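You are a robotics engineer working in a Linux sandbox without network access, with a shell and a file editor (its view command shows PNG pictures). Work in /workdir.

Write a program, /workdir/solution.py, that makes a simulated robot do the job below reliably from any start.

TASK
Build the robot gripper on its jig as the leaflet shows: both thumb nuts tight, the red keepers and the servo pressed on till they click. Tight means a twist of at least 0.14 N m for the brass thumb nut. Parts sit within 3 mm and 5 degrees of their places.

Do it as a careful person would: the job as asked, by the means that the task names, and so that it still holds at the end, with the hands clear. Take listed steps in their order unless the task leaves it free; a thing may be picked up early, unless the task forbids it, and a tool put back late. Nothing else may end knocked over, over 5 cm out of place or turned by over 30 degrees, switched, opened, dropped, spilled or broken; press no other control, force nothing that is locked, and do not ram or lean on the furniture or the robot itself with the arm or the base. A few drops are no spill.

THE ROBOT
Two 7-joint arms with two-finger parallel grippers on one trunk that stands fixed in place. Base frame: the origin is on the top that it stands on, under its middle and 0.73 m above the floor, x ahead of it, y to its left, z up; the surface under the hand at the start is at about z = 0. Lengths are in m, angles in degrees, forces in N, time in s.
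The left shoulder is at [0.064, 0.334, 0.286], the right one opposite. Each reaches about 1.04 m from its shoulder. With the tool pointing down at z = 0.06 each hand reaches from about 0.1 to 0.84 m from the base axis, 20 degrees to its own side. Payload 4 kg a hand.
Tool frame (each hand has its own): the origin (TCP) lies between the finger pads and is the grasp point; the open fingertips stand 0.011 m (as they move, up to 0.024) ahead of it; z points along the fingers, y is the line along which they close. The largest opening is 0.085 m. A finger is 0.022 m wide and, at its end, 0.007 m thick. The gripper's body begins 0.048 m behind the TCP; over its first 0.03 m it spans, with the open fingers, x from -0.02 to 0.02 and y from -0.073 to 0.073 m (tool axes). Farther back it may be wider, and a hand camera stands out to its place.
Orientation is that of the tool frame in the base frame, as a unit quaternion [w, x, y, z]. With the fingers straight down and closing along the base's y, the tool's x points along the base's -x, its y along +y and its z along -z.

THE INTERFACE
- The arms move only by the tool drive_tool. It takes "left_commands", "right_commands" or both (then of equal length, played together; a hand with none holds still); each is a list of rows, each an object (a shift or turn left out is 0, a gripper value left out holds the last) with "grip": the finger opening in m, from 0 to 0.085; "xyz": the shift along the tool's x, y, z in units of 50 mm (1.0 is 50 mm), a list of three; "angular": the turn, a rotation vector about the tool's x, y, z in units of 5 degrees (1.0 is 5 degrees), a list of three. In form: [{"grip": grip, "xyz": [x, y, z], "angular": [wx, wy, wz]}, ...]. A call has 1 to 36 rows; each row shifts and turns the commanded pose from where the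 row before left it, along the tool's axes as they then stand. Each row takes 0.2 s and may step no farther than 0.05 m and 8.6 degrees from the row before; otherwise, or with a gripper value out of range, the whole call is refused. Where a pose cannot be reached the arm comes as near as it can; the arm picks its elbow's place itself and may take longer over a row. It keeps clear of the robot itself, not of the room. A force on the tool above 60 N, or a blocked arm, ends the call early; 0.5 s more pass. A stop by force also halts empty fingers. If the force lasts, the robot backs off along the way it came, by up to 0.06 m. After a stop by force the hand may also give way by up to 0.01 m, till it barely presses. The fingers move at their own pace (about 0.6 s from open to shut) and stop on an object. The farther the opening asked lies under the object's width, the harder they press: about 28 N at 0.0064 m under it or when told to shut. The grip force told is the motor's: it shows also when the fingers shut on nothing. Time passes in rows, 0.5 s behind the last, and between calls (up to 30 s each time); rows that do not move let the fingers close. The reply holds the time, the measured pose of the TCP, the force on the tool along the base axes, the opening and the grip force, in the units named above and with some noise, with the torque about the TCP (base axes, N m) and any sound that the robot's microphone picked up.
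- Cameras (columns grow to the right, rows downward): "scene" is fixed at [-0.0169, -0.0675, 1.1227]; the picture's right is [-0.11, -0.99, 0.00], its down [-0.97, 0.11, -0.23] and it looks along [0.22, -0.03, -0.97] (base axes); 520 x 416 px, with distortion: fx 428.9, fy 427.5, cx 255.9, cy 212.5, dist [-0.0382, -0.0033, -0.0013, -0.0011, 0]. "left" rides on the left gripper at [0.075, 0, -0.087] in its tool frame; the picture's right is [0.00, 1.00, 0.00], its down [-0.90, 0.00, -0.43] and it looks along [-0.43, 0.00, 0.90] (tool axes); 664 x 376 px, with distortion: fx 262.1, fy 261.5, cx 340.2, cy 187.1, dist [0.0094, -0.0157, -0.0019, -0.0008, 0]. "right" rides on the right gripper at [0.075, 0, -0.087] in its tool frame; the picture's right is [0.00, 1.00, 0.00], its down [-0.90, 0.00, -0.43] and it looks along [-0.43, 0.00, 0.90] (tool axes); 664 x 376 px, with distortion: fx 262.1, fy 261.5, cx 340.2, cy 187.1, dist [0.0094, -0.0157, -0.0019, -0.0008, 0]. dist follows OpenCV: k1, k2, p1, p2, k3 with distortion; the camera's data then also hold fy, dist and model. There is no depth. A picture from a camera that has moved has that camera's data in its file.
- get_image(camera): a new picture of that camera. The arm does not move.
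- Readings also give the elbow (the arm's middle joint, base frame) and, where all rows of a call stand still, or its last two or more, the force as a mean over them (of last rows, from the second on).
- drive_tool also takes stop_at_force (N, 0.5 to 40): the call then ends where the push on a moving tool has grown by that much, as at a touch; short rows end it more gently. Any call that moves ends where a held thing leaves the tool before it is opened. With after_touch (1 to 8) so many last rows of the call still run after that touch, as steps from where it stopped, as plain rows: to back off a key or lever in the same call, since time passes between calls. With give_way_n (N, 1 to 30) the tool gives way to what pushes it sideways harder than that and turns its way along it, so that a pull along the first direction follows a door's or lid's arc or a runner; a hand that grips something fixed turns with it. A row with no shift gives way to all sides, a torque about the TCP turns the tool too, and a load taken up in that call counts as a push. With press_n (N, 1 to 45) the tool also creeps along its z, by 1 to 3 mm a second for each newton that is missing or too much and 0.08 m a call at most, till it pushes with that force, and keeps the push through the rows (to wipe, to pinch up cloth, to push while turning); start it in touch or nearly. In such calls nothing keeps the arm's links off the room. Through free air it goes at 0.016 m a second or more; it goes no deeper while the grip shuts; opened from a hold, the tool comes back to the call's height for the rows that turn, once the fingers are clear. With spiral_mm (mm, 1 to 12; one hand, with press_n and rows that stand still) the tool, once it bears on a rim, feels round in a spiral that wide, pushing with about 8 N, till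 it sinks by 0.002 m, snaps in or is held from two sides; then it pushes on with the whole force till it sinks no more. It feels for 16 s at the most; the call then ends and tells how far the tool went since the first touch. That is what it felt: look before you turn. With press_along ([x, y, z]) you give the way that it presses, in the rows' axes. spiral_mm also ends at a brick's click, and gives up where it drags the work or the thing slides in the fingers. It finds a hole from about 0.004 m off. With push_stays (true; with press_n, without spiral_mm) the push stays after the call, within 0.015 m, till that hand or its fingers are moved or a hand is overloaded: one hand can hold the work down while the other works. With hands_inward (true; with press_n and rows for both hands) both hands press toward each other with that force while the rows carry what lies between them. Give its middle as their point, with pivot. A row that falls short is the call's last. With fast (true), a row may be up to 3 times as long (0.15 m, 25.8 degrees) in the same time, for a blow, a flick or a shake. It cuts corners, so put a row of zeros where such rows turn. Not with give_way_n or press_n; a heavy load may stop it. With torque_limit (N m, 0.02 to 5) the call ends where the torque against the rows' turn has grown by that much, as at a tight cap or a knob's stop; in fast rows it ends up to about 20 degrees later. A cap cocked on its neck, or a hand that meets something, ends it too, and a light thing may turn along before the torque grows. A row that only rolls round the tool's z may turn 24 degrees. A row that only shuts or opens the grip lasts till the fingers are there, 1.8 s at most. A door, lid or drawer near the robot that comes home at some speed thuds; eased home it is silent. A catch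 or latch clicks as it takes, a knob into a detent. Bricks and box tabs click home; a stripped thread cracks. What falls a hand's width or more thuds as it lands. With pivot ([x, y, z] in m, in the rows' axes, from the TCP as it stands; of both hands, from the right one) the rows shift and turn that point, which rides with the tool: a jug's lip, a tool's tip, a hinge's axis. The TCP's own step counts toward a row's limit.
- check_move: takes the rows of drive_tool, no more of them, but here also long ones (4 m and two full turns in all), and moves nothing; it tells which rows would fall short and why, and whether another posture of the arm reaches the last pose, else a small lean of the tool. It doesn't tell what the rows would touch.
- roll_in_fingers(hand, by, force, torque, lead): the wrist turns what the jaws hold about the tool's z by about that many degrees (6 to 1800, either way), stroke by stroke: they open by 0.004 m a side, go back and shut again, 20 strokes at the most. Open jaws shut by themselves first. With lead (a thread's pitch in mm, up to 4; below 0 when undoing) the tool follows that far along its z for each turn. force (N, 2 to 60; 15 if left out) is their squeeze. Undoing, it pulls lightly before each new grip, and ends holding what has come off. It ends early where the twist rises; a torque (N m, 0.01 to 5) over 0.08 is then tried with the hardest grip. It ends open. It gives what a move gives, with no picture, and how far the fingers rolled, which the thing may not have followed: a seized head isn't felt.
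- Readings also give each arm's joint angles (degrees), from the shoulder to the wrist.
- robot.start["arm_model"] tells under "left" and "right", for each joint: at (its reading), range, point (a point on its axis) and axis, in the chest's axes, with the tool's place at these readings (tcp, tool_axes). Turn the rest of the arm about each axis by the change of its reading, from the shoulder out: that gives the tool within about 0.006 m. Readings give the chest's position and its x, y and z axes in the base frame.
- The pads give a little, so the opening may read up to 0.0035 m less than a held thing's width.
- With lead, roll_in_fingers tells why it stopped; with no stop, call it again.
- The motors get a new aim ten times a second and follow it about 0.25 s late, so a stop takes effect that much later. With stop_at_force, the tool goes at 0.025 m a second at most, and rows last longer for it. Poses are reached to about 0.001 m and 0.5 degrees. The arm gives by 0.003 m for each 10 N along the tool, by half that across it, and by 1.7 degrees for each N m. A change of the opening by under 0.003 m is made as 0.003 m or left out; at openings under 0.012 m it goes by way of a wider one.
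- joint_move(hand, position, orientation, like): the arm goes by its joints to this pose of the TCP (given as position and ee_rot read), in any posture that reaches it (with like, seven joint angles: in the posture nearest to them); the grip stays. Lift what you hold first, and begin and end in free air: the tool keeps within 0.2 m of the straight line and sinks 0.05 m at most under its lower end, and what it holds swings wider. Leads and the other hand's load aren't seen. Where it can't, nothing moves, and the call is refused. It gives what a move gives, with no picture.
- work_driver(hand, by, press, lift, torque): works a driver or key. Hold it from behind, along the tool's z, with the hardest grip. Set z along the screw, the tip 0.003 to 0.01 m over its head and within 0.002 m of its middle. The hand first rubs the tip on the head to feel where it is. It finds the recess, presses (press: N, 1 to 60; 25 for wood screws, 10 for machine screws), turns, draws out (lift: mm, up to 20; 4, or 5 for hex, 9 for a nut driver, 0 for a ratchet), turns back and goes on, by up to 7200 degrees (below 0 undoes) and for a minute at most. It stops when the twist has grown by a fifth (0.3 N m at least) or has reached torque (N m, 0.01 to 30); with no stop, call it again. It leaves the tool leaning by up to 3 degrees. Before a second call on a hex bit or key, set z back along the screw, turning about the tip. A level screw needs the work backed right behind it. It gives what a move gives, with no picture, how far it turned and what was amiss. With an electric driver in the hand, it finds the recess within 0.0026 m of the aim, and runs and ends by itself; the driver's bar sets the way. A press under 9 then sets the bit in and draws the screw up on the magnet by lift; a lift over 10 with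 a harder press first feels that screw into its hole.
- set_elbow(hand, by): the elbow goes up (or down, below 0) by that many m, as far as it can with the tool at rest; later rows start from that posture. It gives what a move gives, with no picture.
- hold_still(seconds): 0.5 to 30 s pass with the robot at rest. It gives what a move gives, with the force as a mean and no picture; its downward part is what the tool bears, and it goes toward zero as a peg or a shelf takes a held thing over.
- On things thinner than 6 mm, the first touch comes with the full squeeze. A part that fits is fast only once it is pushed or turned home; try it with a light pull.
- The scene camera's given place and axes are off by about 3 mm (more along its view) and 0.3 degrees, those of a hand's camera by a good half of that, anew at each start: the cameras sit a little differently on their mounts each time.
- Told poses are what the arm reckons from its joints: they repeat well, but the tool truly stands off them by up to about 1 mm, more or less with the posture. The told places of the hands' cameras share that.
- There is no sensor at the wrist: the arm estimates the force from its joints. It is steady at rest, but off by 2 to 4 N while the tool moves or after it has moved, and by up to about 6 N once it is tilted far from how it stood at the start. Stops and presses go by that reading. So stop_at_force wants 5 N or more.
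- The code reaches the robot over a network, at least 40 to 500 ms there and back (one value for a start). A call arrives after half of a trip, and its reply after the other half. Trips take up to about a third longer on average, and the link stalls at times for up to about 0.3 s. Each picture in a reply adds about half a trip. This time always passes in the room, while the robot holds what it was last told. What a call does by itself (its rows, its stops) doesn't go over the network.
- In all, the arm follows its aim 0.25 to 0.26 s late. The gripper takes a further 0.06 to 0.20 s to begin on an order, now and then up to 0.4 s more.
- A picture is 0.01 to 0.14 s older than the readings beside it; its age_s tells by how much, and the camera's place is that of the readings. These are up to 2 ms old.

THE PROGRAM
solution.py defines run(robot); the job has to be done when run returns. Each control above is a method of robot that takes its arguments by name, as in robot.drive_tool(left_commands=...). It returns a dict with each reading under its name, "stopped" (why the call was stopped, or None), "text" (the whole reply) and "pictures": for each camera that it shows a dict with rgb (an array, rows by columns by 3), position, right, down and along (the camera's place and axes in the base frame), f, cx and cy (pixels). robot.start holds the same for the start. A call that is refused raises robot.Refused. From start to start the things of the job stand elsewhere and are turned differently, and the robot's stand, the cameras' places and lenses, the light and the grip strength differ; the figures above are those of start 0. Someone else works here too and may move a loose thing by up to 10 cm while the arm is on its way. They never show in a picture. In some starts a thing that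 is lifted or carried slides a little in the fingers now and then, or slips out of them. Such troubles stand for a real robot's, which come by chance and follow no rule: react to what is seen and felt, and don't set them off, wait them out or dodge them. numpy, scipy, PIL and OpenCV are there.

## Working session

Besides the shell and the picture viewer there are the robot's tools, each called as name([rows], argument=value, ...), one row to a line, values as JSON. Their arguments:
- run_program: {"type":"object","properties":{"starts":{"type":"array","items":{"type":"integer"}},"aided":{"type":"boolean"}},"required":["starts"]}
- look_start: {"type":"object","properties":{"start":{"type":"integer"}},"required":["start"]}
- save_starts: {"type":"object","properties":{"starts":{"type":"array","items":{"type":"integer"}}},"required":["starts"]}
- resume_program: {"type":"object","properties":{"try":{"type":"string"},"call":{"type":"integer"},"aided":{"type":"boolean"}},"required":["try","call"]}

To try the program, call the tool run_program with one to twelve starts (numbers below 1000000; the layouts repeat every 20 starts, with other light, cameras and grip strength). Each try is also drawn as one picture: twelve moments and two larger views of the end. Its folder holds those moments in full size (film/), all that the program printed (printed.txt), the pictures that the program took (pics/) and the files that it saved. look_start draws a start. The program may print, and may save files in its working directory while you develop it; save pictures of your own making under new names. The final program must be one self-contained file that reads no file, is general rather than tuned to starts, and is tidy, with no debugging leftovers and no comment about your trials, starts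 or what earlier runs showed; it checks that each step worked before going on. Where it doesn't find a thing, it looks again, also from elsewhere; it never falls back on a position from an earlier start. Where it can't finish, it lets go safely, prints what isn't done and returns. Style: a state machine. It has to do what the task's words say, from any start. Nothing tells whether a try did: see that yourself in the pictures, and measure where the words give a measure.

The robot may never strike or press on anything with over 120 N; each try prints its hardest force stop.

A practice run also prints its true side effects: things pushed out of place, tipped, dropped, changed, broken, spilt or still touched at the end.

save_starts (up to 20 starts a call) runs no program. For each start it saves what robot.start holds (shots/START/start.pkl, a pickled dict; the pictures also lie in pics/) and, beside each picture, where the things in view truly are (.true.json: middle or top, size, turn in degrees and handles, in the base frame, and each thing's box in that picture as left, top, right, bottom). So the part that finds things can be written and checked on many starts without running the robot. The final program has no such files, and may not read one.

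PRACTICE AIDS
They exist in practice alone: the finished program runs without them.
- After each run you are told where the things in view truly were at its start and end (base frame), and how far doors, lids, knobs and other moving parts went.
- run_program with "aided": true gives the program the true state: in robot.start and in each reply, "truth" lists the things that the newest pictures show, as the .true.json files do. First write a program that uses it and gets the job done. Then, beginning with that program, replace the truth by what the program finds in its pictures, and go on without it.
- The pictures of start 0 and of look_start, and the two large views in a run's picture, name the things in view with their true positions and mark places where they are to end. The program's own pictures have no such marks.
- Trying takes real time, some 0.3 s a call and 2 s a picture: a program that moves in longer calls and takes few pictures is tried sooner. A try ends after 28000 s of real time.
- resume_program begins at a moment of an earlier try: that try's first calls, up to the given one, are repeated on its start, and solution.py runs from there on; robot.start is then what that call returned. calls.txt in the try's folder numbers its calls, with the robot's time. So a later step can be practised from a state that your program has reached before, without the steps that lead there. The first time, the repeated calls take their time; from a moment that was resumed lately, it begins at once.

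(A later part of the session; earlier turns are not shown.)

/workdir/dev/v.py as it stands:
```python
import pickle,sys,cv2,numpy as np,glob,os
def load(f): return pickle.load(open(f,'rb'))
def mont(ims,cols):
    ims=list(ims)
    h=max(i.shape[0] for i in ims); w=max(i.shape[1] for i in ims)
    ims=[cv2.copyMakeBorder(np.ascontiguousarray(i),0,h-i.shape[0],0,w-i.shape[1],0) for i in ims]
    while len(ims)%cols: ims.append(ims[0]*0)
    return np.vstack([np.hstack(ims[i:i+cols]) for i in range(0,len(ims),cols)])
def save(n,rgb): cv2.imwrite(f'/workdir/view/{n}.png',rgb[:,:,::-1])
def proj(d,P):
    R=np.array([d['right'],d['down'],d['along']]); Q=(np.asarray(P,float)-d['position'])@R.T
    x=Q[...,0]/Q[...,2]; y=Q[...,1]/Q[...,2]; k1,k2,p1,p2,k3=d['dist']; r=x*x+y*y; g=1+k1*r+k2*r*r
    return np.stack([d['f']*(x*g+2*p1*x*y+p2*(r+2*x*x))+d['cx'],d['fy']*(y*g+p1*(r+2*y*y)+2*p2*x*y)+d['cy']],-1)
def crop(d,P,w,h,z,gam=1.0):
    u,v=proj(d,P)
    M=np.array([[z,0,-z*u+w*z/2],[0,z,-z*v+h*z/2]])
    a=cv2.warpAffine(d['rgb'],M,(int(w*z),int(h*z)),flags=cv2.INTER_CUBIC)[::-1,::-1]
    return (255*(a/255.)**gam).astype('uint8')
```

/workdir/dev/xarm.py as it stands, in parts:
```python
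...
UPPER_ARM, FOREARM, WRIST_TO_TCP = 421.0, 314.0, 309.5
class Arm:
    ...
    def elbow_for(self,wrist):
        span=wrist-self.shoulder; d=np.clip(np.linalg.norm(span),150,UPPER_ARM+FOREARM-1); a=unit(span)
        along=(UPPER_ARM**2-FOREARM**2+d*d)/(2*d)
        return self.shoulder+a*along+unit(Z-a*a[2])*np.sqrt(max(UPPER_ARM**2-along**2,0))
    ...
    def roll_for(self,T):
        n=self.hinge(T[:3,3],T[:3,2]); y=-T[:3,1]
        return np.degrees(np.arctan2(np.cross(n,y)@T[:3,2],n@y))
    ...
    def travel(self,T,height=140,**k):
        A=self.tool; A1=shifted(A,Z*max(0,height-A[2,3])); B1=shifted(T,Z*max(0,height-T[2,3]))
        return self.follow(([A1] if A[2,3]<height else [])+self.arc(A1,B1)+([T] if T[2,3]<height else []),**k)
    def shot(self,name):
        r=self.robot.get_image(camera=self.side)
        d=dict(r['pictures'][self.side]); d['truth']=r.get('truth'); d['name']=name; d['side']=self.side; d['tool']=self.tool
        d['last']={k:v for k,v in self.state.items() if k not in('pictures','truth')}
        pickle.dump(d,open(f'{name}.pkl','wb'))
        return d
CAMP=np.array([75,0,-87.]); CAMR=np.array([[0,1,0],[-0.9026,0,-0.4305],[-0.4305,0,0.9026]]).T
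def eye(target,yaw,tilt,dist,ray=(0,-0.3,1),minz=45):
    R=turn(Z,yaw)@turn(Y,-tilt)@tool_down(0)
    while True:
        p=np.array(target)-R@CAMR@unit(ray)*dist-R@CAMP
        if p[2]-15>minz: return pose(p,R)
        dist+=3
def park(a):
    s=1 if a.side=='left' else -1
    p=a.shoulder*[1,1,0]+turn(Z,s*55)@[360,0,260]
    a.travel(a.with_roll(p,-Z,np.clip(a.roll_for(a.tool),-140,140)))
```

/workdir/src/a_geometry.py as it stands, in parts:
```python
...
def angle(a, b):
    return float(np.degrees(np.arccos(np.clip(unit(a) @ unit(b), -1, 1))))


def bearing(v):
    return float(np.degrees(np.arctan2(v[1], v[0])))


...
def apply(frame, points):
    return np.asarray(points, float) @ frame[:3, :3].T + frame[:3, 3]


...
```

View /workdir/view/a.png

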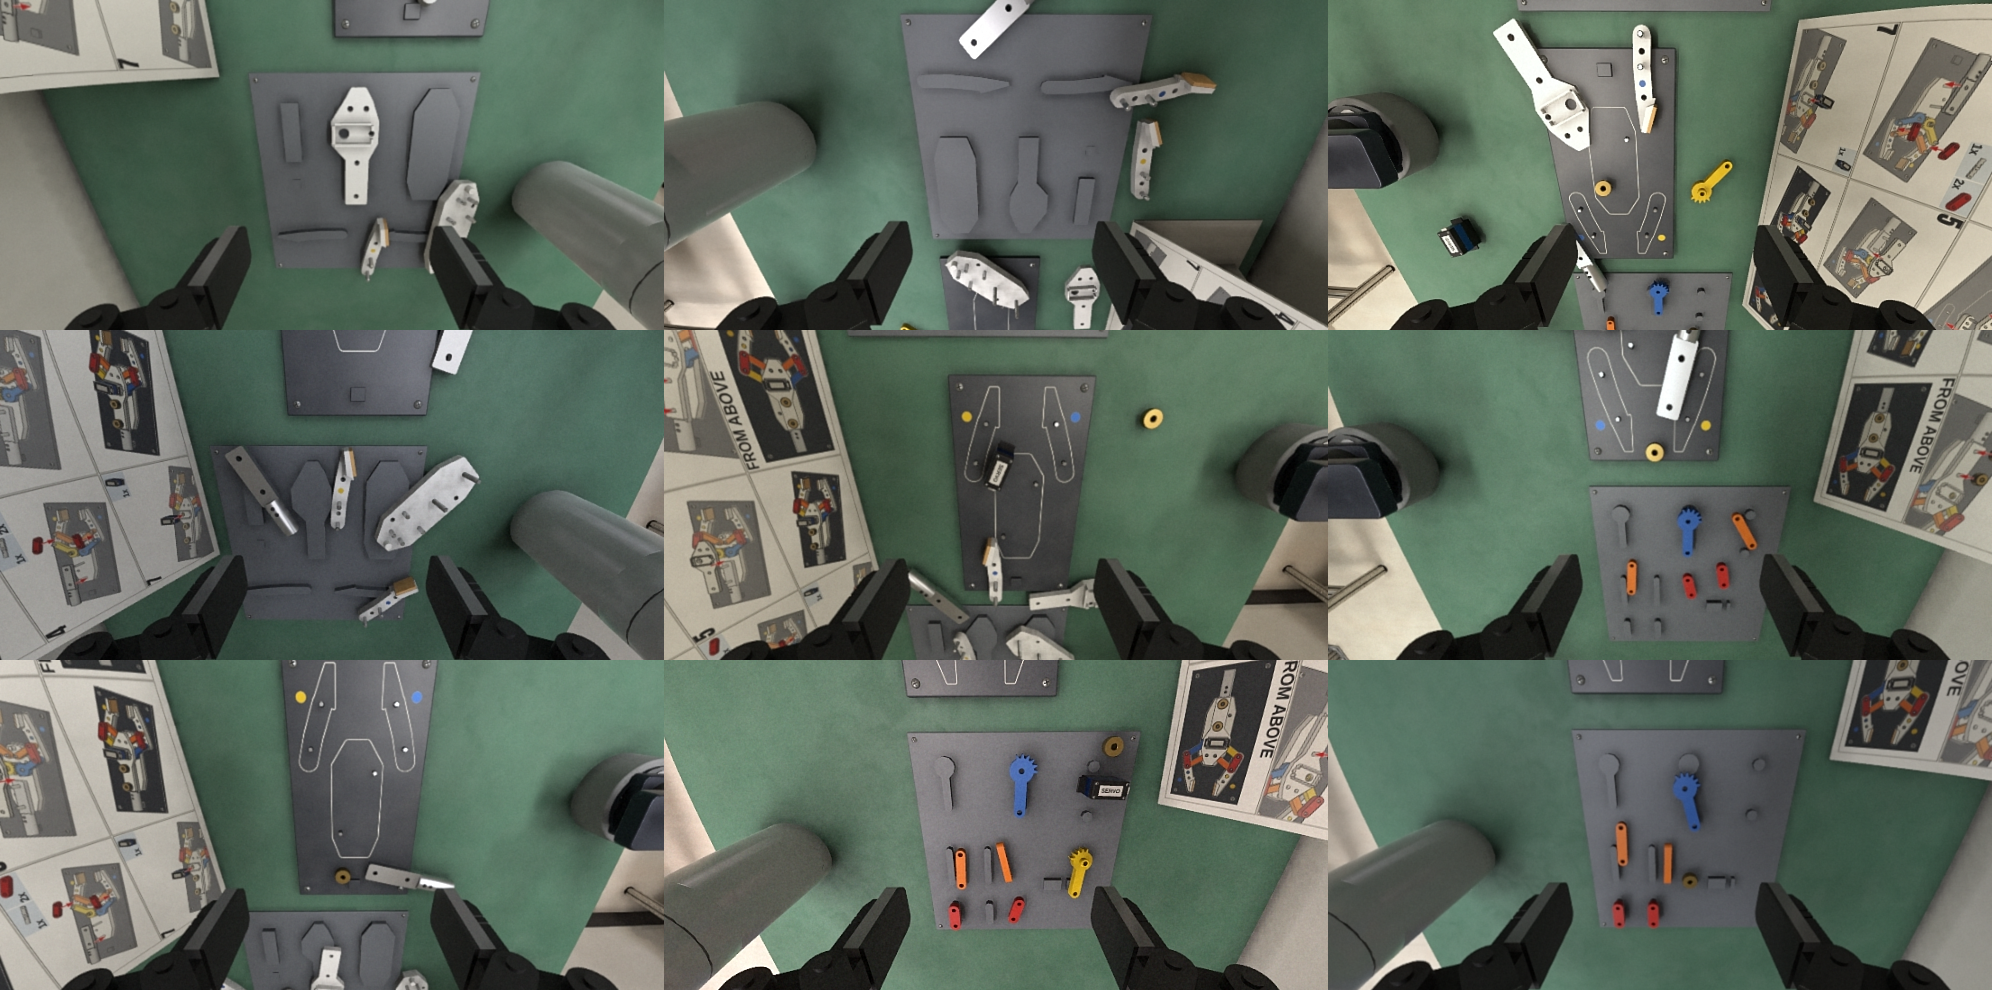

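run_program(starts=[0], aided=true)

```text
start 0: the program ran to its end; ended at 110 s after 70 calls; force stops 0; side effects: none; picture: runs/007_start0/film.png
truly, at the start (base frame, m): white palm plate middle [0.172, 0.19, 0.023], turned -91.0 degrees; yellow-dot gripper finger middle [0.394, 0.427, 0.015], turned 100.0 degrees; yellow gear arm middle [0.303, 0.011, 0.016], turned 9.0 degrees; orange link middle [0.252, -0.397, 0.01], turned -85.0 degrees; blue-dot gripper finger middle [0.426, 0.084, 0.015], turned 41.0 degrees; blue gear arm middle [0.365, -0.281, 0.017], turned -125.0 degrees; orange link middle [0.358, -0.413, 0.009], turned -92.0 degrees; aluminium wrist stub middle [0.469, 0.268, 0.016], turned 160.0 degrees; white cover plate middle [0.183, 0.04, 0.011], turned 43.0 degrees; red pin keeper middle [0.27, -0.475, 0.017], turned 0.0 degrees; red pin keeper middle [0.32, -0.475, 0.017], turned 0.0 degrees; brass thumb nut middle [0.315, -0.08, 0.015], turned 93.0 degrees; brass thumb nut middle [0.27, -0.126, 0.015], turned 65.0 degrees; black servo middle [0.608, -0.32, 0.019], turned 33.0 degrees; leaflet middle [0.62, -0.05, 0.133], turned -91.0 degrees
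truly, at the end (base frame, m): white palm plate middle [0.172, 0.19, 0.023], turned -91.0 degrees; yellow-dot gripper finger middle [0.394, 0.427, 0.015], turned 100.0 degrees; yellow gear arm middle [0.303, 0.011, 0.016], turned 9.0 degrees; orange link middle [0.252, -0.397, 0.01], turned -85.0 degrees; blue-dot gripper finger middle [0.426, 0.084, 0.015], turned 41.0 degrees; blue gear arm middle [0.365, -0.281, 0.017], turned -125.0 degrees; orange link middle [0.358, -0.413, 0.009], turned -92.0 degrees; aluminium wrist stub middle [0.469, 0.268, 0.016], turned 160.0 degrees; white cover plate middle [0.183, 0.04, 0.011], turned 43.0 degrees; red pin keeper middle [0.27, -0.475, 0.017], turned 0.0 degrees; red pin keeper middle [0.32, -0.475, 0.017], turned 0.0 degrees; brass thumb nut middle [0.315, -0.08, 0.015], turned 93.0 degrees; brass thumb nut middle [0.27, -0.126, 0.015], turned 65.0 degrees; black servo middle [0.608, -0.32, 0.019], turned 33.0 degrees; leaflet middle [0.62, -0.05, 0.133], turned -91.0 degrees
```

```bash
cd /workdir; cat runs/007*/log.txt | grep -v '^right_\|^chest\|^left_'
```

```text
jm 3.5 [ -8.  36.   0.  89.   0.  55. 128.] [-9.3, 35.8, -1.7, 88.7, 0.9, 55.5, 127.4] [ 0.   0.2 -0.1] 0.2751778627000216
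  raw 5.2 [-0.1  0.3 -0.3] [-0.17  0.3   0.  ] -2.0 [1.0, -0.4, -0.8] 0.0304 None
  raw 6.3 [ 0.   0.3 -0.1] [-0.17  0.3   0.  ] -2.0 [0.9, -0.3, -0.7] 0.0304 None
  raw 8.1 [ 0.   0.3 -0.1] [-0.17  0.3   0.  ] -2.0 [0.9, -0.3, -0.7] 0.0304 None
  raw 9.2 [ 0.   0.3 -0.1] [-0.17  0.3   0.  ] -2.0 [0.9, -0.3, -0.8] 0.0304 None
  raw 10.1 [ 0.8  0.1 -0.1] [-0.17  0.3   0.  ] -2.0 [0.7, 0.2, -0.7] 0.0304 None
  raw 11.1 [ 0.8  0.2 -0.1] [-0.17  0.3   0.  ] -2.0 [0.7, 0.3, -0.6] 0.0304 None
  raw 12.1 [ 1.8  0.  -0.2] [-0.17  0.3   0.  ] -2.0 [0.5, 0.2, -0.6] 0.0304 None
  raw 13.0 [1.5 0.1 0.1] [-0.17  0.3   0.  ] -2.0 [0.5, 0.3, -0.7] 0.0304 None
  raw 14.0 [ 0.3  0.4 -0.1] [-0.11  0.2   0.  ] -2.0 [0.3, 0.3, -0.5] 0.0304 None
  raw 14.9 [0.2 0.4 0. ] [-0.17  0.3   0.  ] -2.0 [0.3, 0.2, -0.6] 0.0304 None
  raw 15.9 [0.2 0.4 0. ] [-0.17  0.3   0.  ] -2.0 [0.3, 0.2, -0.6] 0.0304 None
  raw 17.3 [-0.1  0.5 -5.9] [-0.17  0.3   0.  ] -2.1 [0.1, -0.3, 0.2] 0.0304 None
  raw 18.6 [ -0.1   0.1 -12.6] [-0.17  0.3   0.  ] -2.1 [0.3, -0.2, -0.3] 0.0304 None
  raw 20.0 [  0.4   0.3 -18.8] [-0.17  0.3   0.  ] -2.1 [-0.5, -0.4, -0.6] 0.0304 None
  raw 21.6 [  0.1   0.3 -24.7] [-0.17  0.3   0.  ] -2.2 [0.3, 0.2, 0.4] 0.0304 None
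  raw 22.9 [  0.1   0.4 -30.3] [-0.17  0.3   0.  ] -2.2 [0.6, -0.2, -0.1] 0.0304 None
  raw 27.0 [  0.2   0.  -56.4] [-0.17  0.3   0.  ] -2.4 [0.0, -0.5, 0.1] 0.0304 stopped in row 16 (left hand): the force on the tool changed by as much as was asked; the commanded pose now lies on the row's line, as far along as the tool got
clock: 27.0
left joint
  raw 28.3 [  0.3   0.  -56.4] [-0.17  0.3   0.  ] -2.4 [0.3, -0.4, -0.2] 0.0304 None
  raw 29.3 [  0.3   0.  -56.5] [-0.16  0.04  0.  ] -2.4 [-1.1, -0.8, 3.3] 0.0304 None
  raw 30.3 [  0.4  -0.1 -56.6] [-0.16  0.04  0.  ] -2.3 [-2.6, -1.0, 7.9] 0.0307 None
  raw 31.3 [  0.5  -0.1 -55.5] [-0.16  0.04  0.  ] -2.4 [0.4, -0.4, -0.9] 0.0304 None
  raw 34.0 [  1.8  -0.2 -56.4] [ 0.06 -0.1   0.  ] -2.4 [-1.8, -0.9, 15.3] 0.0307 None
[0.4121, -0.5212, 0.3041]
left joints allow a turn about the tool's z of: [100.0, -350.0]
  raw 35.4 [  1.8  -0.2 -56.4] [ 0.06 -0.1   0.  ] -2.4 [-1.7, -1.0, 15.3] 0.0307 None
  raw 36.6 [ 0.2  0.2 35.4] [ 0.02 -0.26  0.  ] -4.0 [0.2, -0.3, -1.3] 0.0291 None
elbow 37.7 [-10.6, 37.9, -4.0, 90.3, 3.1, 51.9, 125.6] None
jm 49.0 [ -8.  36.   0.  89.   0.  55. -82.] [-6.5, 35.6, 2.7, 89.0, -2.1, 55.3, -79.9] [0.4 0.3 0.2] 0.30322585045875455
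  raw 50.2 [0.7 0.3 0.3] [-0.16 -0.   -0.16] 1.4 [0.8, 0.2, -0.9] 0.0291 None
  raw 51.4 [0.4 0.3 0.5] [-0.16 -0.   -0.16] 1.4 [0.9, 0.4, -1.0] 0.0291 None
  raw 53.1 [0.3 0.3 0.4] [-0.16 -0.   -0.16] 1.4 [1.0, 0.4, -0.9] 0.0291 None
  raw 54.1 [0.3 0.3 0.4] [-0.16 -0.   -0.16] 1.4 [0.9, 0.4, -1.0] 0.0291 None
  raw 55.1 [0.3 0.3 0.4] [-0.16 -0.   -0.16] 1.4 [1.0, 0.4, -0.9] 0.0291 None
  raw 56.1 [0.3 0.3 0.4] [-0.16 -0.   -0.16] 1.4 [1.0, 0.4, -0.9] 0.0291 None
  raw 57.0 [1.1 0.2 0.3] [-0.16 -0.   -0.16] 1.5 [0.5, 0.5, -1.2] 0.0291 None
  raw 58.0 [1.1 0.2 0.3] [-0.16 -0.   -0.16] 1.5 [0.5, 0.4, -1.2] 0.0291 None
  raw 59.0 [0.7 0.3 0.5] [-0.08 -0.08 -0.16] 1.5 [1.3, 0.3, -1.1] 0.0291 None
  raw 59.9 [0.6 0.2 0.1] [-0.16 -0.   -0.16] 1.5 [1.2, 0.2, -1.3] 0.0291 None
  raw 60.9 [-0.2  0.3  0. ] [-0.16 -0.   -0.16] 1.5 [1.3, 0.4, -1.3] 0.0291 None
  raw 62.2 [ 0.   0.5 -6.6] [-0.16 -0.   -0.16] 1.5 [0.7, 0.2, -0.6] 0.0291 None
  raw 63.6 [  0.4  -0.9 -12.2] [-0.16 -0.   -0.16] 1.5 [0.5, 0.4, -1.2] 0.0291 None
  raw 65.0 [ -0.2   0.1 -18.3] [-0.16 -0.   -0.16] 1.5 [1.3, 1.1, -0.7] 0.0291 None
  raw 66.5 [  0.1   0.1 -23.9] [-0.16 -0.   -0.16] 1.6 [1.3, 1.1, -1.3] 0.0291 None
  raw 67.9 [  0.5   0.2 -30.3] [-0.16 -0.   -0.16] 1.6 [0.4, 0.4, -1.1] 0.0291 None
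  raw 71.8 [  0.3  -0.3 -56.4] [ 0.    0.   -0.16] 1.8 [-0.7, 0.8, 1.0] 0.0291 stopped in row 16 (left hand): the force on the tool changed by as much as was asked; the commanded pose now lies on the row's line, as far along as the tool got
clock: 71.8
left
  raw 73.2 [  0.5  -0.3 -56.4] [-0.16 -0.   -0.16] 1.7 [-0.2, 0.9, 0.4] 0.0291 None
  raw 74.2 [  0.4  -0.3 -56.4] [ 0.   -0.16 -0.16] 1.8 [0.5, 0.4, 3.2] 0.0291 None
  raw 75.1 [  0.5  -0.3 -56.4] [ 0.   -0.16 -0.16] 1.8 [-0.8, 0.3, 7.2] 0.0291 None
  raw 76.1 [ -0.3   0.  -55.4] [-0.16 -0.   -0.16] 1.8 [0.4, 0.7, 0.0] 0.0291 None
  raw 78.8 [  0.5  -0.1 -56.4] [ 0.   -0.16 -0.16] 1.9 [-3.3, -0.1, 13.8] 0.0301 None
n: [0.4121, -0.5212, 0.3041]
left joints allow a turn about the tool's z of: [310.0, -140.0]
  raw 80.2 [  0.5  -0.1 -56.4] [ 0.   -0.16 -0.16] 1.9 [-3.3, 0.0, 13.7] 0.0301 None
  raw 81.4 [-0.1  0.4 36.6] [ 0.   -0.16 -0.16] 2.9 [0.3, 0.9, 0.4] 0.0291 None
elbow 82.5 [-6.4, 37.6, 2.9, 90.5, -2.3, 52.0, -79.7] None
jm 89.9 [ 42.  22.   0. 117.   0.  41.  48.] [38.9, 21.7, -3.2, 117.4, 2.0, 40.8, 46.5] [ 0.3 -0.1  0. ] 0.24294993780275967
right t 93.8 [330. -60. 290.] err [0.5 0.6 0.4] 0.33 [2.3, 12.7, 3.8, 133.4, -73.3, 68.3, -36.8] 37 [-0.1, -0.7, -1.9]
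  raw 95.4 [0. 0. 0.] [0. 0. 0.] -3.3 [1.6, -0.3, -1.7] 0.0851 None
  raw 97.3 [ 0.   0.  -0.1] [0. 0. 0.] -3.3 [1.7, -0.2, -1.6] 0.0506 None
  raw 99.4 [0. 0. 0.] [0. 0. 0.] -3.3 [1.6, -0.3, -1.6] 0.0205 None
  raw 101.5 [0. 0. 0.] [0. 0. 0.] -3.3 [1.7, -0.3, -1.6] 0.0 None
jm 107.7 [ 42.  22.   0. 117.   0.  41. -42.] [42.1, 21.6, 1.0, 117.5, -0.8, 40.8, -40.5] [-0.2  0.  -0.3] 0.22918281247557193
jm 109.6 [ 42.  29.   0. 121.   0.  30. -42.] [41.8, 29.3, 0.8, 121.2, -1.1, 29.5, -40.1] [ 0.2  0.4 -0.1] 0.16205682887045078
```

```bash
cd /workdir
python3 -c "
import sys; sys.path.insert(0,'dev')
from v import *
r='runs/007_start0'
from scipy.spatial.transform import Rotation
def ortho(n,ax,off):
    d=load(f'{r}/{n}.pkl'); w,x,y,z=d['last']['left_ee_rot']; R=Rotation.from_quat([x,y,z,w]).as_matrix(); p=np.array(d['last']['left_position'])
    u,v=np.meshgrid(np.arange(-90,130 if ax==0 else 90,.5),np.arange(-240,40,.5))
    P=np.zeros(u.shape+(3,)); P[...,ax]=u; P[...,2]=v; P[...,1-ax]=off
    q=proj(d,P/1000@R.T+p).astype('float32'); a=cv2.remap(d['rgb'],q[...,0],q[...,1],cv2.INTER_CUBIC)
    a=(255*(a/255.)**.6).astype('uint8')
    for i in range(-80,130,20):
        a[::4,(i+90)*2:(i+90)*2+1]=(255,255,0); cv2.putText(a,str(i),((i+90)*2,12),0,.35,(255,0,0),1)
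    for j in range(-220,40,20):
        a[(j+240)*2,::4]=(255,255,0); cv2.putText(a,str(j),(0,(j+240)*2),0,.35,(255,0,0),1)
    return a
save('a',mont([ortho('g85',1,10),ortho('g20',1,10),ortho('side',0,0)],3))
"
cat src/a_geometry.py dev/xarm.py > solution.py; cat >> solution.py <<'E'
import builtins
LOG=open('log.txt','w')
def print(*a): builtins.print(*a,file=LOG,flush=True)
def like(a,T):
    w=T[:3,3]-WRIST_TO_TCP*T[:3,2]; e=a.elbow_for(w); s=1 if a.side=='left' else -1
    return [-s*bearing(w-a.shoulder),angle(Z,e-a.shoulder),0,angle(e-a.shoulder,w-e),0,angle(w-e,T[:3,2]),s*a.roll_for(T)]
def ok(a,T):
    q=like(a,T); return q[3]<140 and 15<q[5]<108 and abs(q[6])<168
def run(robot):
    st=dict(robot.start); L=Arm(robot,'left',st); R=Arm(robot,'right',st)
    T={t['name']:t for t in robot.start['truth']}
    c=T['black servo']['centre']
    def orbit(a,c,top,name,tilts=(40,),yaws=range(-150,181,60),tops=(0,90,180,-90)):
        n=0
        for tilt,ys in [(0,tops)]+[(t,yaws) for t in tilts]:
            P=[(eye(c,y,tilt,85 if tilt else 100,ray=(0,-.2 if tilt else -.35,1),minz=top+4),y) for y in ys]
            for V,y in sorted(P,key=lambda v:a.roll_for(v[0])*(1 if tilt else -1)):
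                back=V[:3,3]-200*V[:3,2]
                if not ok(a,V) or (tilt and back[0]>470) or apply(V,CAMP)[0]>560: continue
                a.travel(V,height=100,settle=2); a.shot(f'{name}_{tilt}_{y}')
    def cen(n): return np.array(T[n]['centre'])*1000, T[n]['foot_top_z'][1]*1000
    if abs(c[0]-0.454)<.002:
        park(R)
        orbit(L,[300,-70,8],30,'jigA'); orbit(L,[300,20,8],30,'jigB',tilts=())
        for y in (30,90,180,-90):
            L.travel(eye([300,0,8],y,0,230),settle=2); L.shot(f'jigC_0_{y}')
        orbit(L,*cen('white cover plate'),'cover'); orbit(L,*cen('yellow-dot gripper finger'),'yfin')
    if abs(c[0]-0.344)<.002:
        park(R); orbit(L,*cen('black servo'),'servo',tilts=(50,),yaws=(68-90,68-45,68,68+45,68+90,68-135,68-180)); orbit(L,*cen('blue-dot gripper finger'),'bfin');orbit(L,*cen('aluminium wrist stub'),'stub')
    if abs(c[0]-0.381)<.002:
        park(L); orbit(R,*cen('black servo'),'servoside',yaws=range(-169,181,45)); park(R); orbit(L,*cen('yellow gear arm'),'ygear')
    if abs(c[0]-0.389)<.002:
        park(R); orbit(L,*cen('white palm plate'),'palm'); orbit(L,[360,280,8],130,'trayL',tilts=(),tops=(45,90,180,-90))
E
```

```text
(no output)
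```

View /workdir/view/a.png

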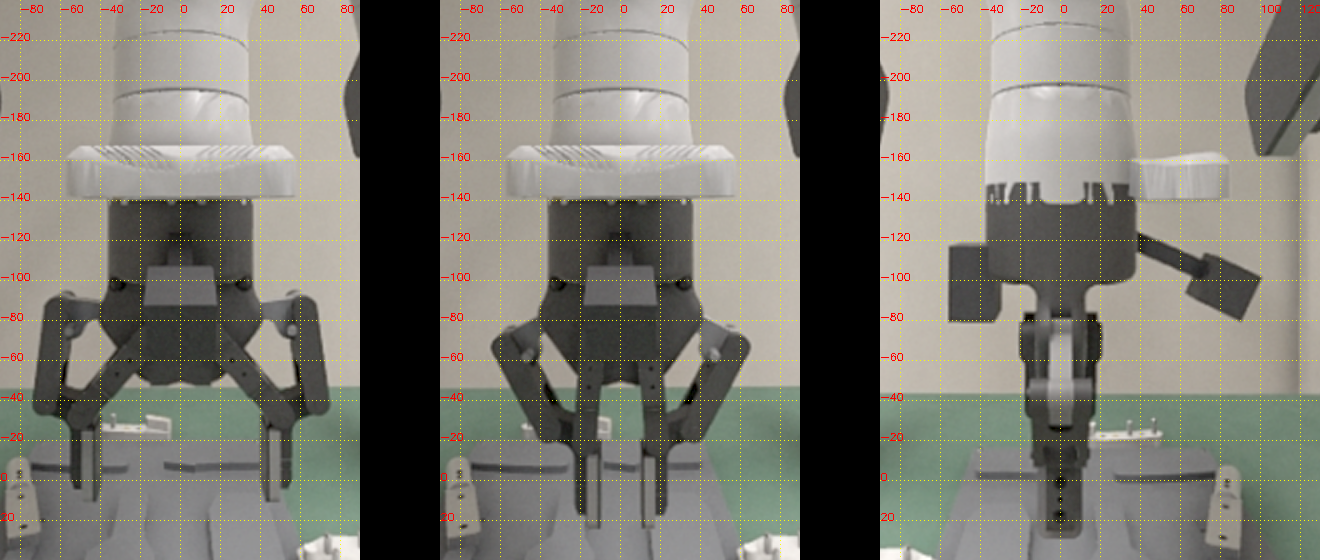

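run_program(starts=[5,7,9,14], aided=true)

```text
start 5: the program ran to its end; ended at 86 s after 53 calls; force stops 0; side effects: none; picture: runs/008_start5/film.png
truly, at the start (base frame, m): white palm plate middle [0.269, 0.324, 0.033], turned 47.0 degrees; yellow-dot gripper finger middle [0.405, 0.329, 0.023], turned 12.0 degrees; yellow gear arm middle [0.36, -0.45, 0.008], turned 174.0 degrees; orange link middle [0.382, -0.333, 0.009], turned -108.0 degrees; blue-dot gripper finger middle [0.354, 0.152, 0.023], turned 179.0 degrees; blue gear arm middle [0.361, -0.183, 0.017], turned -129.0 degrees; orange link middle [0.29, -0.295, 0.01], turned -98.0 degrees; aluminium wrist stub middle [0.439, 0.204, 0.011], turned 40.0 degrees; white cover plate middle [0.227, 0.201, 0.014], turned 96.0 degrees; red pin keeper middle [0.27, -0.375, 0.017], turned 0.0 degrees; red pin keeper middle [0.333, -0.359, 0.009], turned 3.0 degrees; brass thumb nut middle [0.176, -0.053, 0.007], turned -26.0 degrees; brass thumb nut middle [0.178, -0.392, 0.007], turned -165.0 degrees; black servo middle [0.344, -0.003, 0.027], turned 68.0 degrees; leaflet middle [0.619, 0.056, 0.133], turned -89.0 degrees
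truly, at the end (base frame, m): white palm plate middle [0.269, 0.324, 0.033], turned 47.0 degrees; yellow-dot gripper finger middle [0.405, 0.329, 0.023], turned 12.0 degrees; yellow gear arm middle [0.36, -0.45, 0.008], turned 174.0 degrees; orange link middle [0.382, -0.333, 0.009], turned -108.0 degrees; blue-dot gripper finger middle [0.354, 0.152, 0.023], turned 179.0 degrees; blue gear arm middle [0.361, -0.183, 0.017], turned -129.0 degrees; orange link middle [0.29, -0.295, 0.01], turned -98.0 degrees; aluminium wrist stub middle [0.439, 0.204, 0.011], turned 40.0 degrees; white cover plate middle [0.227, 0.201, 0.014], turned 96.0 degrees; red pin keeper middle [0.27, -0.375, 0.017], turned 0.0 degrees; red pin keeper middle [0.333, -0.359, 0.009], turned 3.0 degrees; brass thumb nut middle [0.176, -0.053, 0.007], turned -26.0 degrees; brass thumb nut middle [0.178, -0.392, 0.007], turned -165.0 degrees; black servo middle [0.344, -0.003, 0.027], turned 68.0 degrees; leaflet middle [0.619, 0.056, 0.133], turned -89.0 degrees

start 7: the program ran to its end; ended at 101 s after 61 calls; force stops 0; side effects: none; picture: runs/008_start7/film.png
truly, at the start (base frame, m): white palm plate middle [0.208, 0.378, 0.023], turned -171.0 degrees; yellow-dot gripper finger middle [0.446, 0.392, 0.027], turned -15.0 degrees; yellow gear arm middle [0.443, -0.353, 0.017], turned 117.0 degrees; orange link middle [0.283, -0.35, 0.009], turned -93.0 degrees; blue-dot gripper finger middle [0.545, 0.337, 0.015], turned -141.0 degrees; blue gear arm middle [0.361, -0.235, 0.017], turned -127.0 degrees; orange link middle [0.343, -0.339, 0.01], turned -78.0 degrees; aluminium wrist stub middle [0.244, 0.114, 0.013], turned -105.0 degrees; white cover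 plate middle [0.359, 0.313, 0.02], turned -8.0 degrees; red pin keeper middle [0.27, -0.425, 0.017], turned 0.0 degrees; red pin keeper middle [0.359, -0.42, 0.009], turned -17.0 degrees; brass thumb nut middle [0.462, -0.194, 0.011], turned 9.0 degrees; black servo middle [0.454, -0.236, 0.023], turned -4.0 degrees; leaflet middle [0.613, -0.045, 0.133], turned -86.0 degrees
truly, at the end (base frame, m): white palm plate middle [0.208, 0.378, 0.023], turned -171.0 degrees; yellow-dot gripper finger middle [0.446, 0.392, 0.027], turned -15.0 degrees; yellow gear arm middle [0.443, -0.353, 0.017], turned 117.0 degrees; orange link middle [0.283, -0.35, 0.009], turned -93.0 degrees; blue-dot gripper finger middle [0.545, 0.337, 0.015], turned -141.0 degrees; blue gear arm middle [0.361, -0.235, 0.017], turned -127.0 degrees; orange link middle [0.343, -0.339, 0.01], turned -78.0 degrees; aluminium wrist stub middle [0.244, 0.114, 0.013], turned -105.0 degrees; white cover plate middle [0.359, 0.313, 0.02], turned -8.0 degrees; red pin keeper middle [0.27, -0.425, 0.017], turned 0.0 degrees; red pin keeper middle [0.359, -0.42, 0.009], turned -17.0 degrees; brass thumb nut middle [0.462, -0.194, 0.011], turned 9.0 degrees; black servo middle [0.454, -0.236, 0.023], turned -4.0 degrees

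start 9: the program ran to its end; ended at 55 s after 28 calls; force stops 0; side effects: none; picture: runs/008_start9/film.png
truly, at the start (base frame, m): white palm plate middle [0.219, 0.46, 0.029], turned 65.0 degrees; yellow-dot gripper finger middle [0.226, 0.587, 0.02], turned -123.0 degrees; yellow gear arm middle [0.3, 0.206, 0.016], turned 134.0 degrees; orange link middle [0.361, -0.181, 0.009], turned -66.0 degrees; blue-dot gripper finger middle [0.412, 0.649, 0.015], turned -65.0 degrees; blue gear arm middle [0.358, -0.069, 0.017], turned -123.0 degrees; orange link middle [0.286, -0.199, 0.009], turned -91.0 degrees; aluminium wrist stub middle [0.422, 0.065, 0.01], turned -13.0 degrees; white cover plate middle [0.361, 0.502, 0.02], turned -6.0 degrees; red pin keeper middle [0.27, -0.275, 0.017], turned 0.0 degrees; red pin keeper middle [0.32, -0.275, 0.017], turned 0.0 degrees; brass thumb nut middle [0.184, 0.007, 0.007], turned -34.0 degrees; brass thumb nut middle [0.309, 0.115, 0.017], turned -10.0 degrees; black servo middle [0.381, -0.342, 0.01], turned 11.0 degrees; leaflet middle [0.609, 0.182, 0.133], turned -90.0 degrees
truly, at the end (base frame, m): white palm plate middle [0.219, 0.46, 0.029], turned 65.0 degrees; yellow-dot gripper finger middle [0.226, 0.587, 0.02], turned -123.0 degrees; yellow gear arm middle [0.3, 0.206, 0.016], turned 134.0 degrees; orange link middle [0.361, -0.181, 0.009], turned -66.0 degrees; blue-dot gripper finger middle [0.412, 0.649, 0.015], turned -65.0 degrees; blue gear arm middle [0.358, -0.069, 0.017], turned -123.0 degrees; orange link middle [0.286, -0.199, 0.009], turned -91.0 degrees; aluminium wrist stub middle [0.422, 0.065, 0.01], turned -13.0 degrees; white cover plate middle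 [0.361, 0.502, 0.02], turned -6.0 degrees; red pin keeper middle [0.27, -0.275, 0.017], turned 0.0 degrees; red pin keeper middle [0.32, -0.275, 0.017], turned 0.0 degrees; brass thumb nut middle [0.184, 0.007, 0.007], turned -34.0 degrees; brass thumb nut middle [0.309, 0.115, 0.017], turned -10.0 degrees; black servo middle [0.381, -0.342, 0.01], turned 11.0 degrees; leaflet middle [0.609, 0.182, 0.133], turned -90.0 degrees

start 14: the program ran to its end; ended at 37 s after 25 calls; force stops 0; side effects: none; picture: runs/008_start14/film.png
truly, at the start (base frame, m): white palm plate middle [0.311, 0.159, 0.033], turned -94.0 degrees; yellow-dot gripper finger middle [0.549, 0.227, 0.015], turned -11.0 degrees; yellow gear arm middle [0.208, -0.285, 0.008], turned 137.0 degrees; orange link middle [0.285, -0.371, 0.009], turned -89.0 degrees; blue-dot gripper finger middle [0.47, 0.232, 0.02], turned 19.0 degrees; blue gear arm middle [0.368, -0.287, 0.017], turned -142.0 degrees; orange link middle [0.358, -0.412, 0.009], turned -98.0 degrees; aluminium wrist stub middle [0.463, -0.021, 0.01], turned 143.0 degrees; white cover plate middle [0.196, 0.023, 0.012], turned -36.0 degrees; red pin keeper middle [0.27, -0.475, 0.017], turned 0.0 degrees; red pin keeper middle [0.32, -0.475, 0.017], turned 0.0 degrees; brass thumb nut middle [0.365, -0.482, 0.011], turned 52.0 degrees; brass thumb nut middle [0.29, -0.124, 0.015], turned -159.0 degrees; black servo middle [0.389, -0.144, 0.027], turned -104.0 degrees; leaflet middle [0.624, -0.05, 0.133], turned -90.0 degrees
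truly, at the end (base frame, m): white palm plate middle [0.311, 0.159, 0.033], turned -94.0 degrees; yellow-dot gripper finger middle [0.549, 0.227, 0.015], turned -11.0 degrees; yellow gear arm middle [0.208, -0.285, 0.008], turned 137.0 degrees; orange link middle [0.285, -0.371, 0.009], turned -89.0 degrees; blue-dot gripper finger middle [0.47, 0.232, 0.02], turned 19.0 degrees; blue gear arm middle [0.368, -0.287, 0.017], turned -142.0 degrees; orange link middle [0.358, -0.412, 0.009], turned -98.0 degrees; aluminium wrist stub middle [0.463, -0.021, 0.01], turned 143.0 degrees; white cover plate middle [0.196, 0.023, 0.012], turned -36.0 degrees; red pin keeper middle [0.27, -0.475, 0.017], turned 0.0 degrees; red pin keeper middle [0.32, -0.475, 0.017], turned 0.0 degrees; brass thumb nut middle [0.365, -0.482, 0.011], turned 52.0 degrees; brass thumb nut middle [0.29, -0.124, 0.015], turned -159.0 degrees; black servo middle [0.389, -0.144, 0.027], turned -104.0 degrees; leaflet middle [0.624, -0.05, 0.133], turned -90.0 degrees
```

```bash
cd /workdir
for d in runs/008*; do ls $d/*.pkl | xargs -n1 basename | sed 's/.pkl//' | tr '\n' ' '; echo; done
cat >> dev/v.py <<'E'
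def ortho(d,T,xr,yr,s,grid=10,gam=0.8):
    "picture on plane z=0 of frame T (mm), x right, y up"
    u,v=np.meshgrid(np.arange(xr[0],xr[1],1/s),np.arange(yr[1],yr[0],-1/s))
    P=np.stack([u,v,0*u],-1)@T[:3,:3].T+T[:3,3]
    q=proj(d,P/1000).astype('float32'); a=cv2.remap(d['rgb'],q[...,0],q[...,1],cv2.INTER_CUBIC)
    a=(255*(a/255.)**gam).astype('uint8')
    for i in range(int(np.ceil(xr[0]/grid))*grid,xr[1],grid):
        c=int((i-xr[0])*s); a[::5,c]=(255,0,255); cv2.putText(a,str(i),(c-8,12),0,.38,(255,255,0),1)
    for j in range(int(np.ceil((yr[0]+1)/grid))*grid,yr[1],grid):
        r=int((yr[1]-j)*s); a[r,::5]=(255,0,255); cv2.putText(a,str(j),(0,r+4),0,.38,(255,255,0),1)
    return a
def fp(x,y,z,yaw):
    c,s=np.cos(np.radians(yaw)),np.sin(np.radians(yaw)); return np.array([[c,-s,0,x],[s,c,0,y],[0,0,1,z],[0,0,0,1.]])
E
python3 -c "
import sys; sys.path.insert(0,'dev')
from v import *
r='runs/008_start7'
a=ortho(load(f'{r}/jigC_0_180.pkl'),fp(300,0,8,-90),(-150,150),(-90,90),5,20)
save('a',a)
"
```

```text
palm_0_-90 palm_0_0 palm_0_180 palm_0_90 palm_40_-150 palm_40_150 palm_40_30 palm_40_90 trayL_0_-90 trayL_0_180 trayL_0_45 trayL_0_90 
bfin_0_-90 bfin_0_0 bfin_0_180 bfin_0_90 bfin_40_-150 bfin_40_-90 bfin_40_150 bfin_40_30 bfin_40_90 servo_0_-90 servo_0_0 servo_0_180 servo_0_90 servo_50_-112 servo_50_-22 servo_50_113 servo_50_158 servo_50_23 servo_50_68 stub_0_-90 stub_0_0 stub_0_180 stub_0_90 stub_40_-90 stub_40_30 stub_40_90 
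cover_0_-90 cover_0_90 cover_40_-150 cover_40_-90 cover_40_150 cover_40_90 jigA_0_-90 jigA_0_0 jigA_0_180 jigA_0_90 jigA_40_-150 jigA_40_-30 jigA_40_-90 jigA_40_150 jigA_40_30 jigA_40_90 jigB_0_-90 jigB_0_0 jigB_0_180 jigB_0_90 jigC_0_-90 jigC_0_180 jigC_0_30 jigC_0_90 yfin_0_-90 yfin_0_180 yfin_0_90 yfin_40_-30 yfin_40_-90 yfin_40_90 
servoside_0_-90 servoside_0_90 servoside_40_-124 servoside_40_-169 servoside_40_-79 servoside_40_101 servoside_40_146 servoside_40_56 ygear_0_-90 ygear_0_0 ygear_40_-150 ygear_40_150 ygear_40_90 
```

View /workdir/view/a.png

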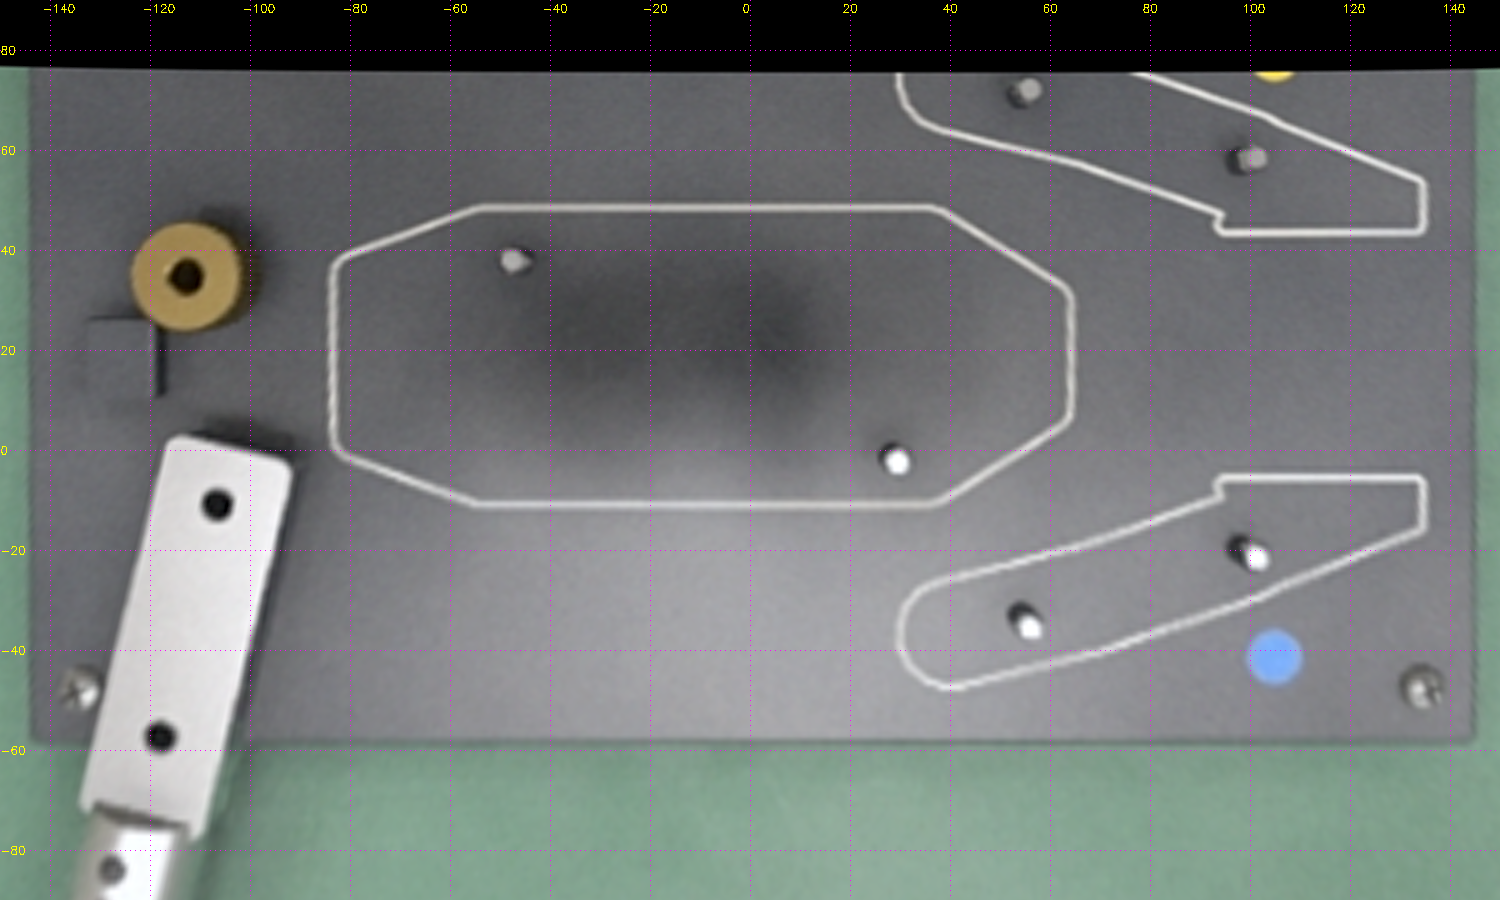

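```bash
cd /workdir
python3 -c "
import sys; sys.path.insert(0,'dev')
from v import *
a=ortho(load('runs/008_start14/palm_0_90.pkl'),fp(311,159,24,-4),(-80,80),(-35,35),5.5)
b=ortho(load('runs/008_start7/cover_0_90.pkl'),fp(359,313,21,82),(-80,80),(-35,35),5.5)
b2=ortho(load('runs/008_start7/cover_0_-90.pkl'),fp(359,313,28,82),(-80,80),(-35,35),5.5)
c=ortho(load('runs/008_start5/bfin_0_0.pkl'),fp(354,152,20,-91),(-80,80),(-35,35),5.5)
d=ortho(load('runs/005_start0/stub_t0.pkl'),fp(469,268,20,-110),(-80,80),(-35,35),5.5)
e=np.hstack([ortho(load('runs/005_start0/bgear_t0.pkl'),fp(365,-281,21,-90),(-40,40),(-35,35),5.5),ortho(load('runs/005_start0/ygear_t90.pkl'),fp(303,11,17,154),(-40,40),(-35,35),5.5)])
save('a',mont([a,c,b,b2,d,e],2))
ims=[crop(load(f'runs/008_start5/servo_{n}.pkl'),[.344,-.003,.027],220,200,1.6,.55) for n in ['0_0','50_-22','50_23','50_68','50_158']]+[crop(load(f'runs/008_start9/servoside_{n}.pkl'),[.381,-.342,.012],220,200,1.6,.55) for n in ['0_90','0_-90','40_-124','40_-79','40_101']]
save('b',mont(ims,5))
"
```

```text
(no output)
```

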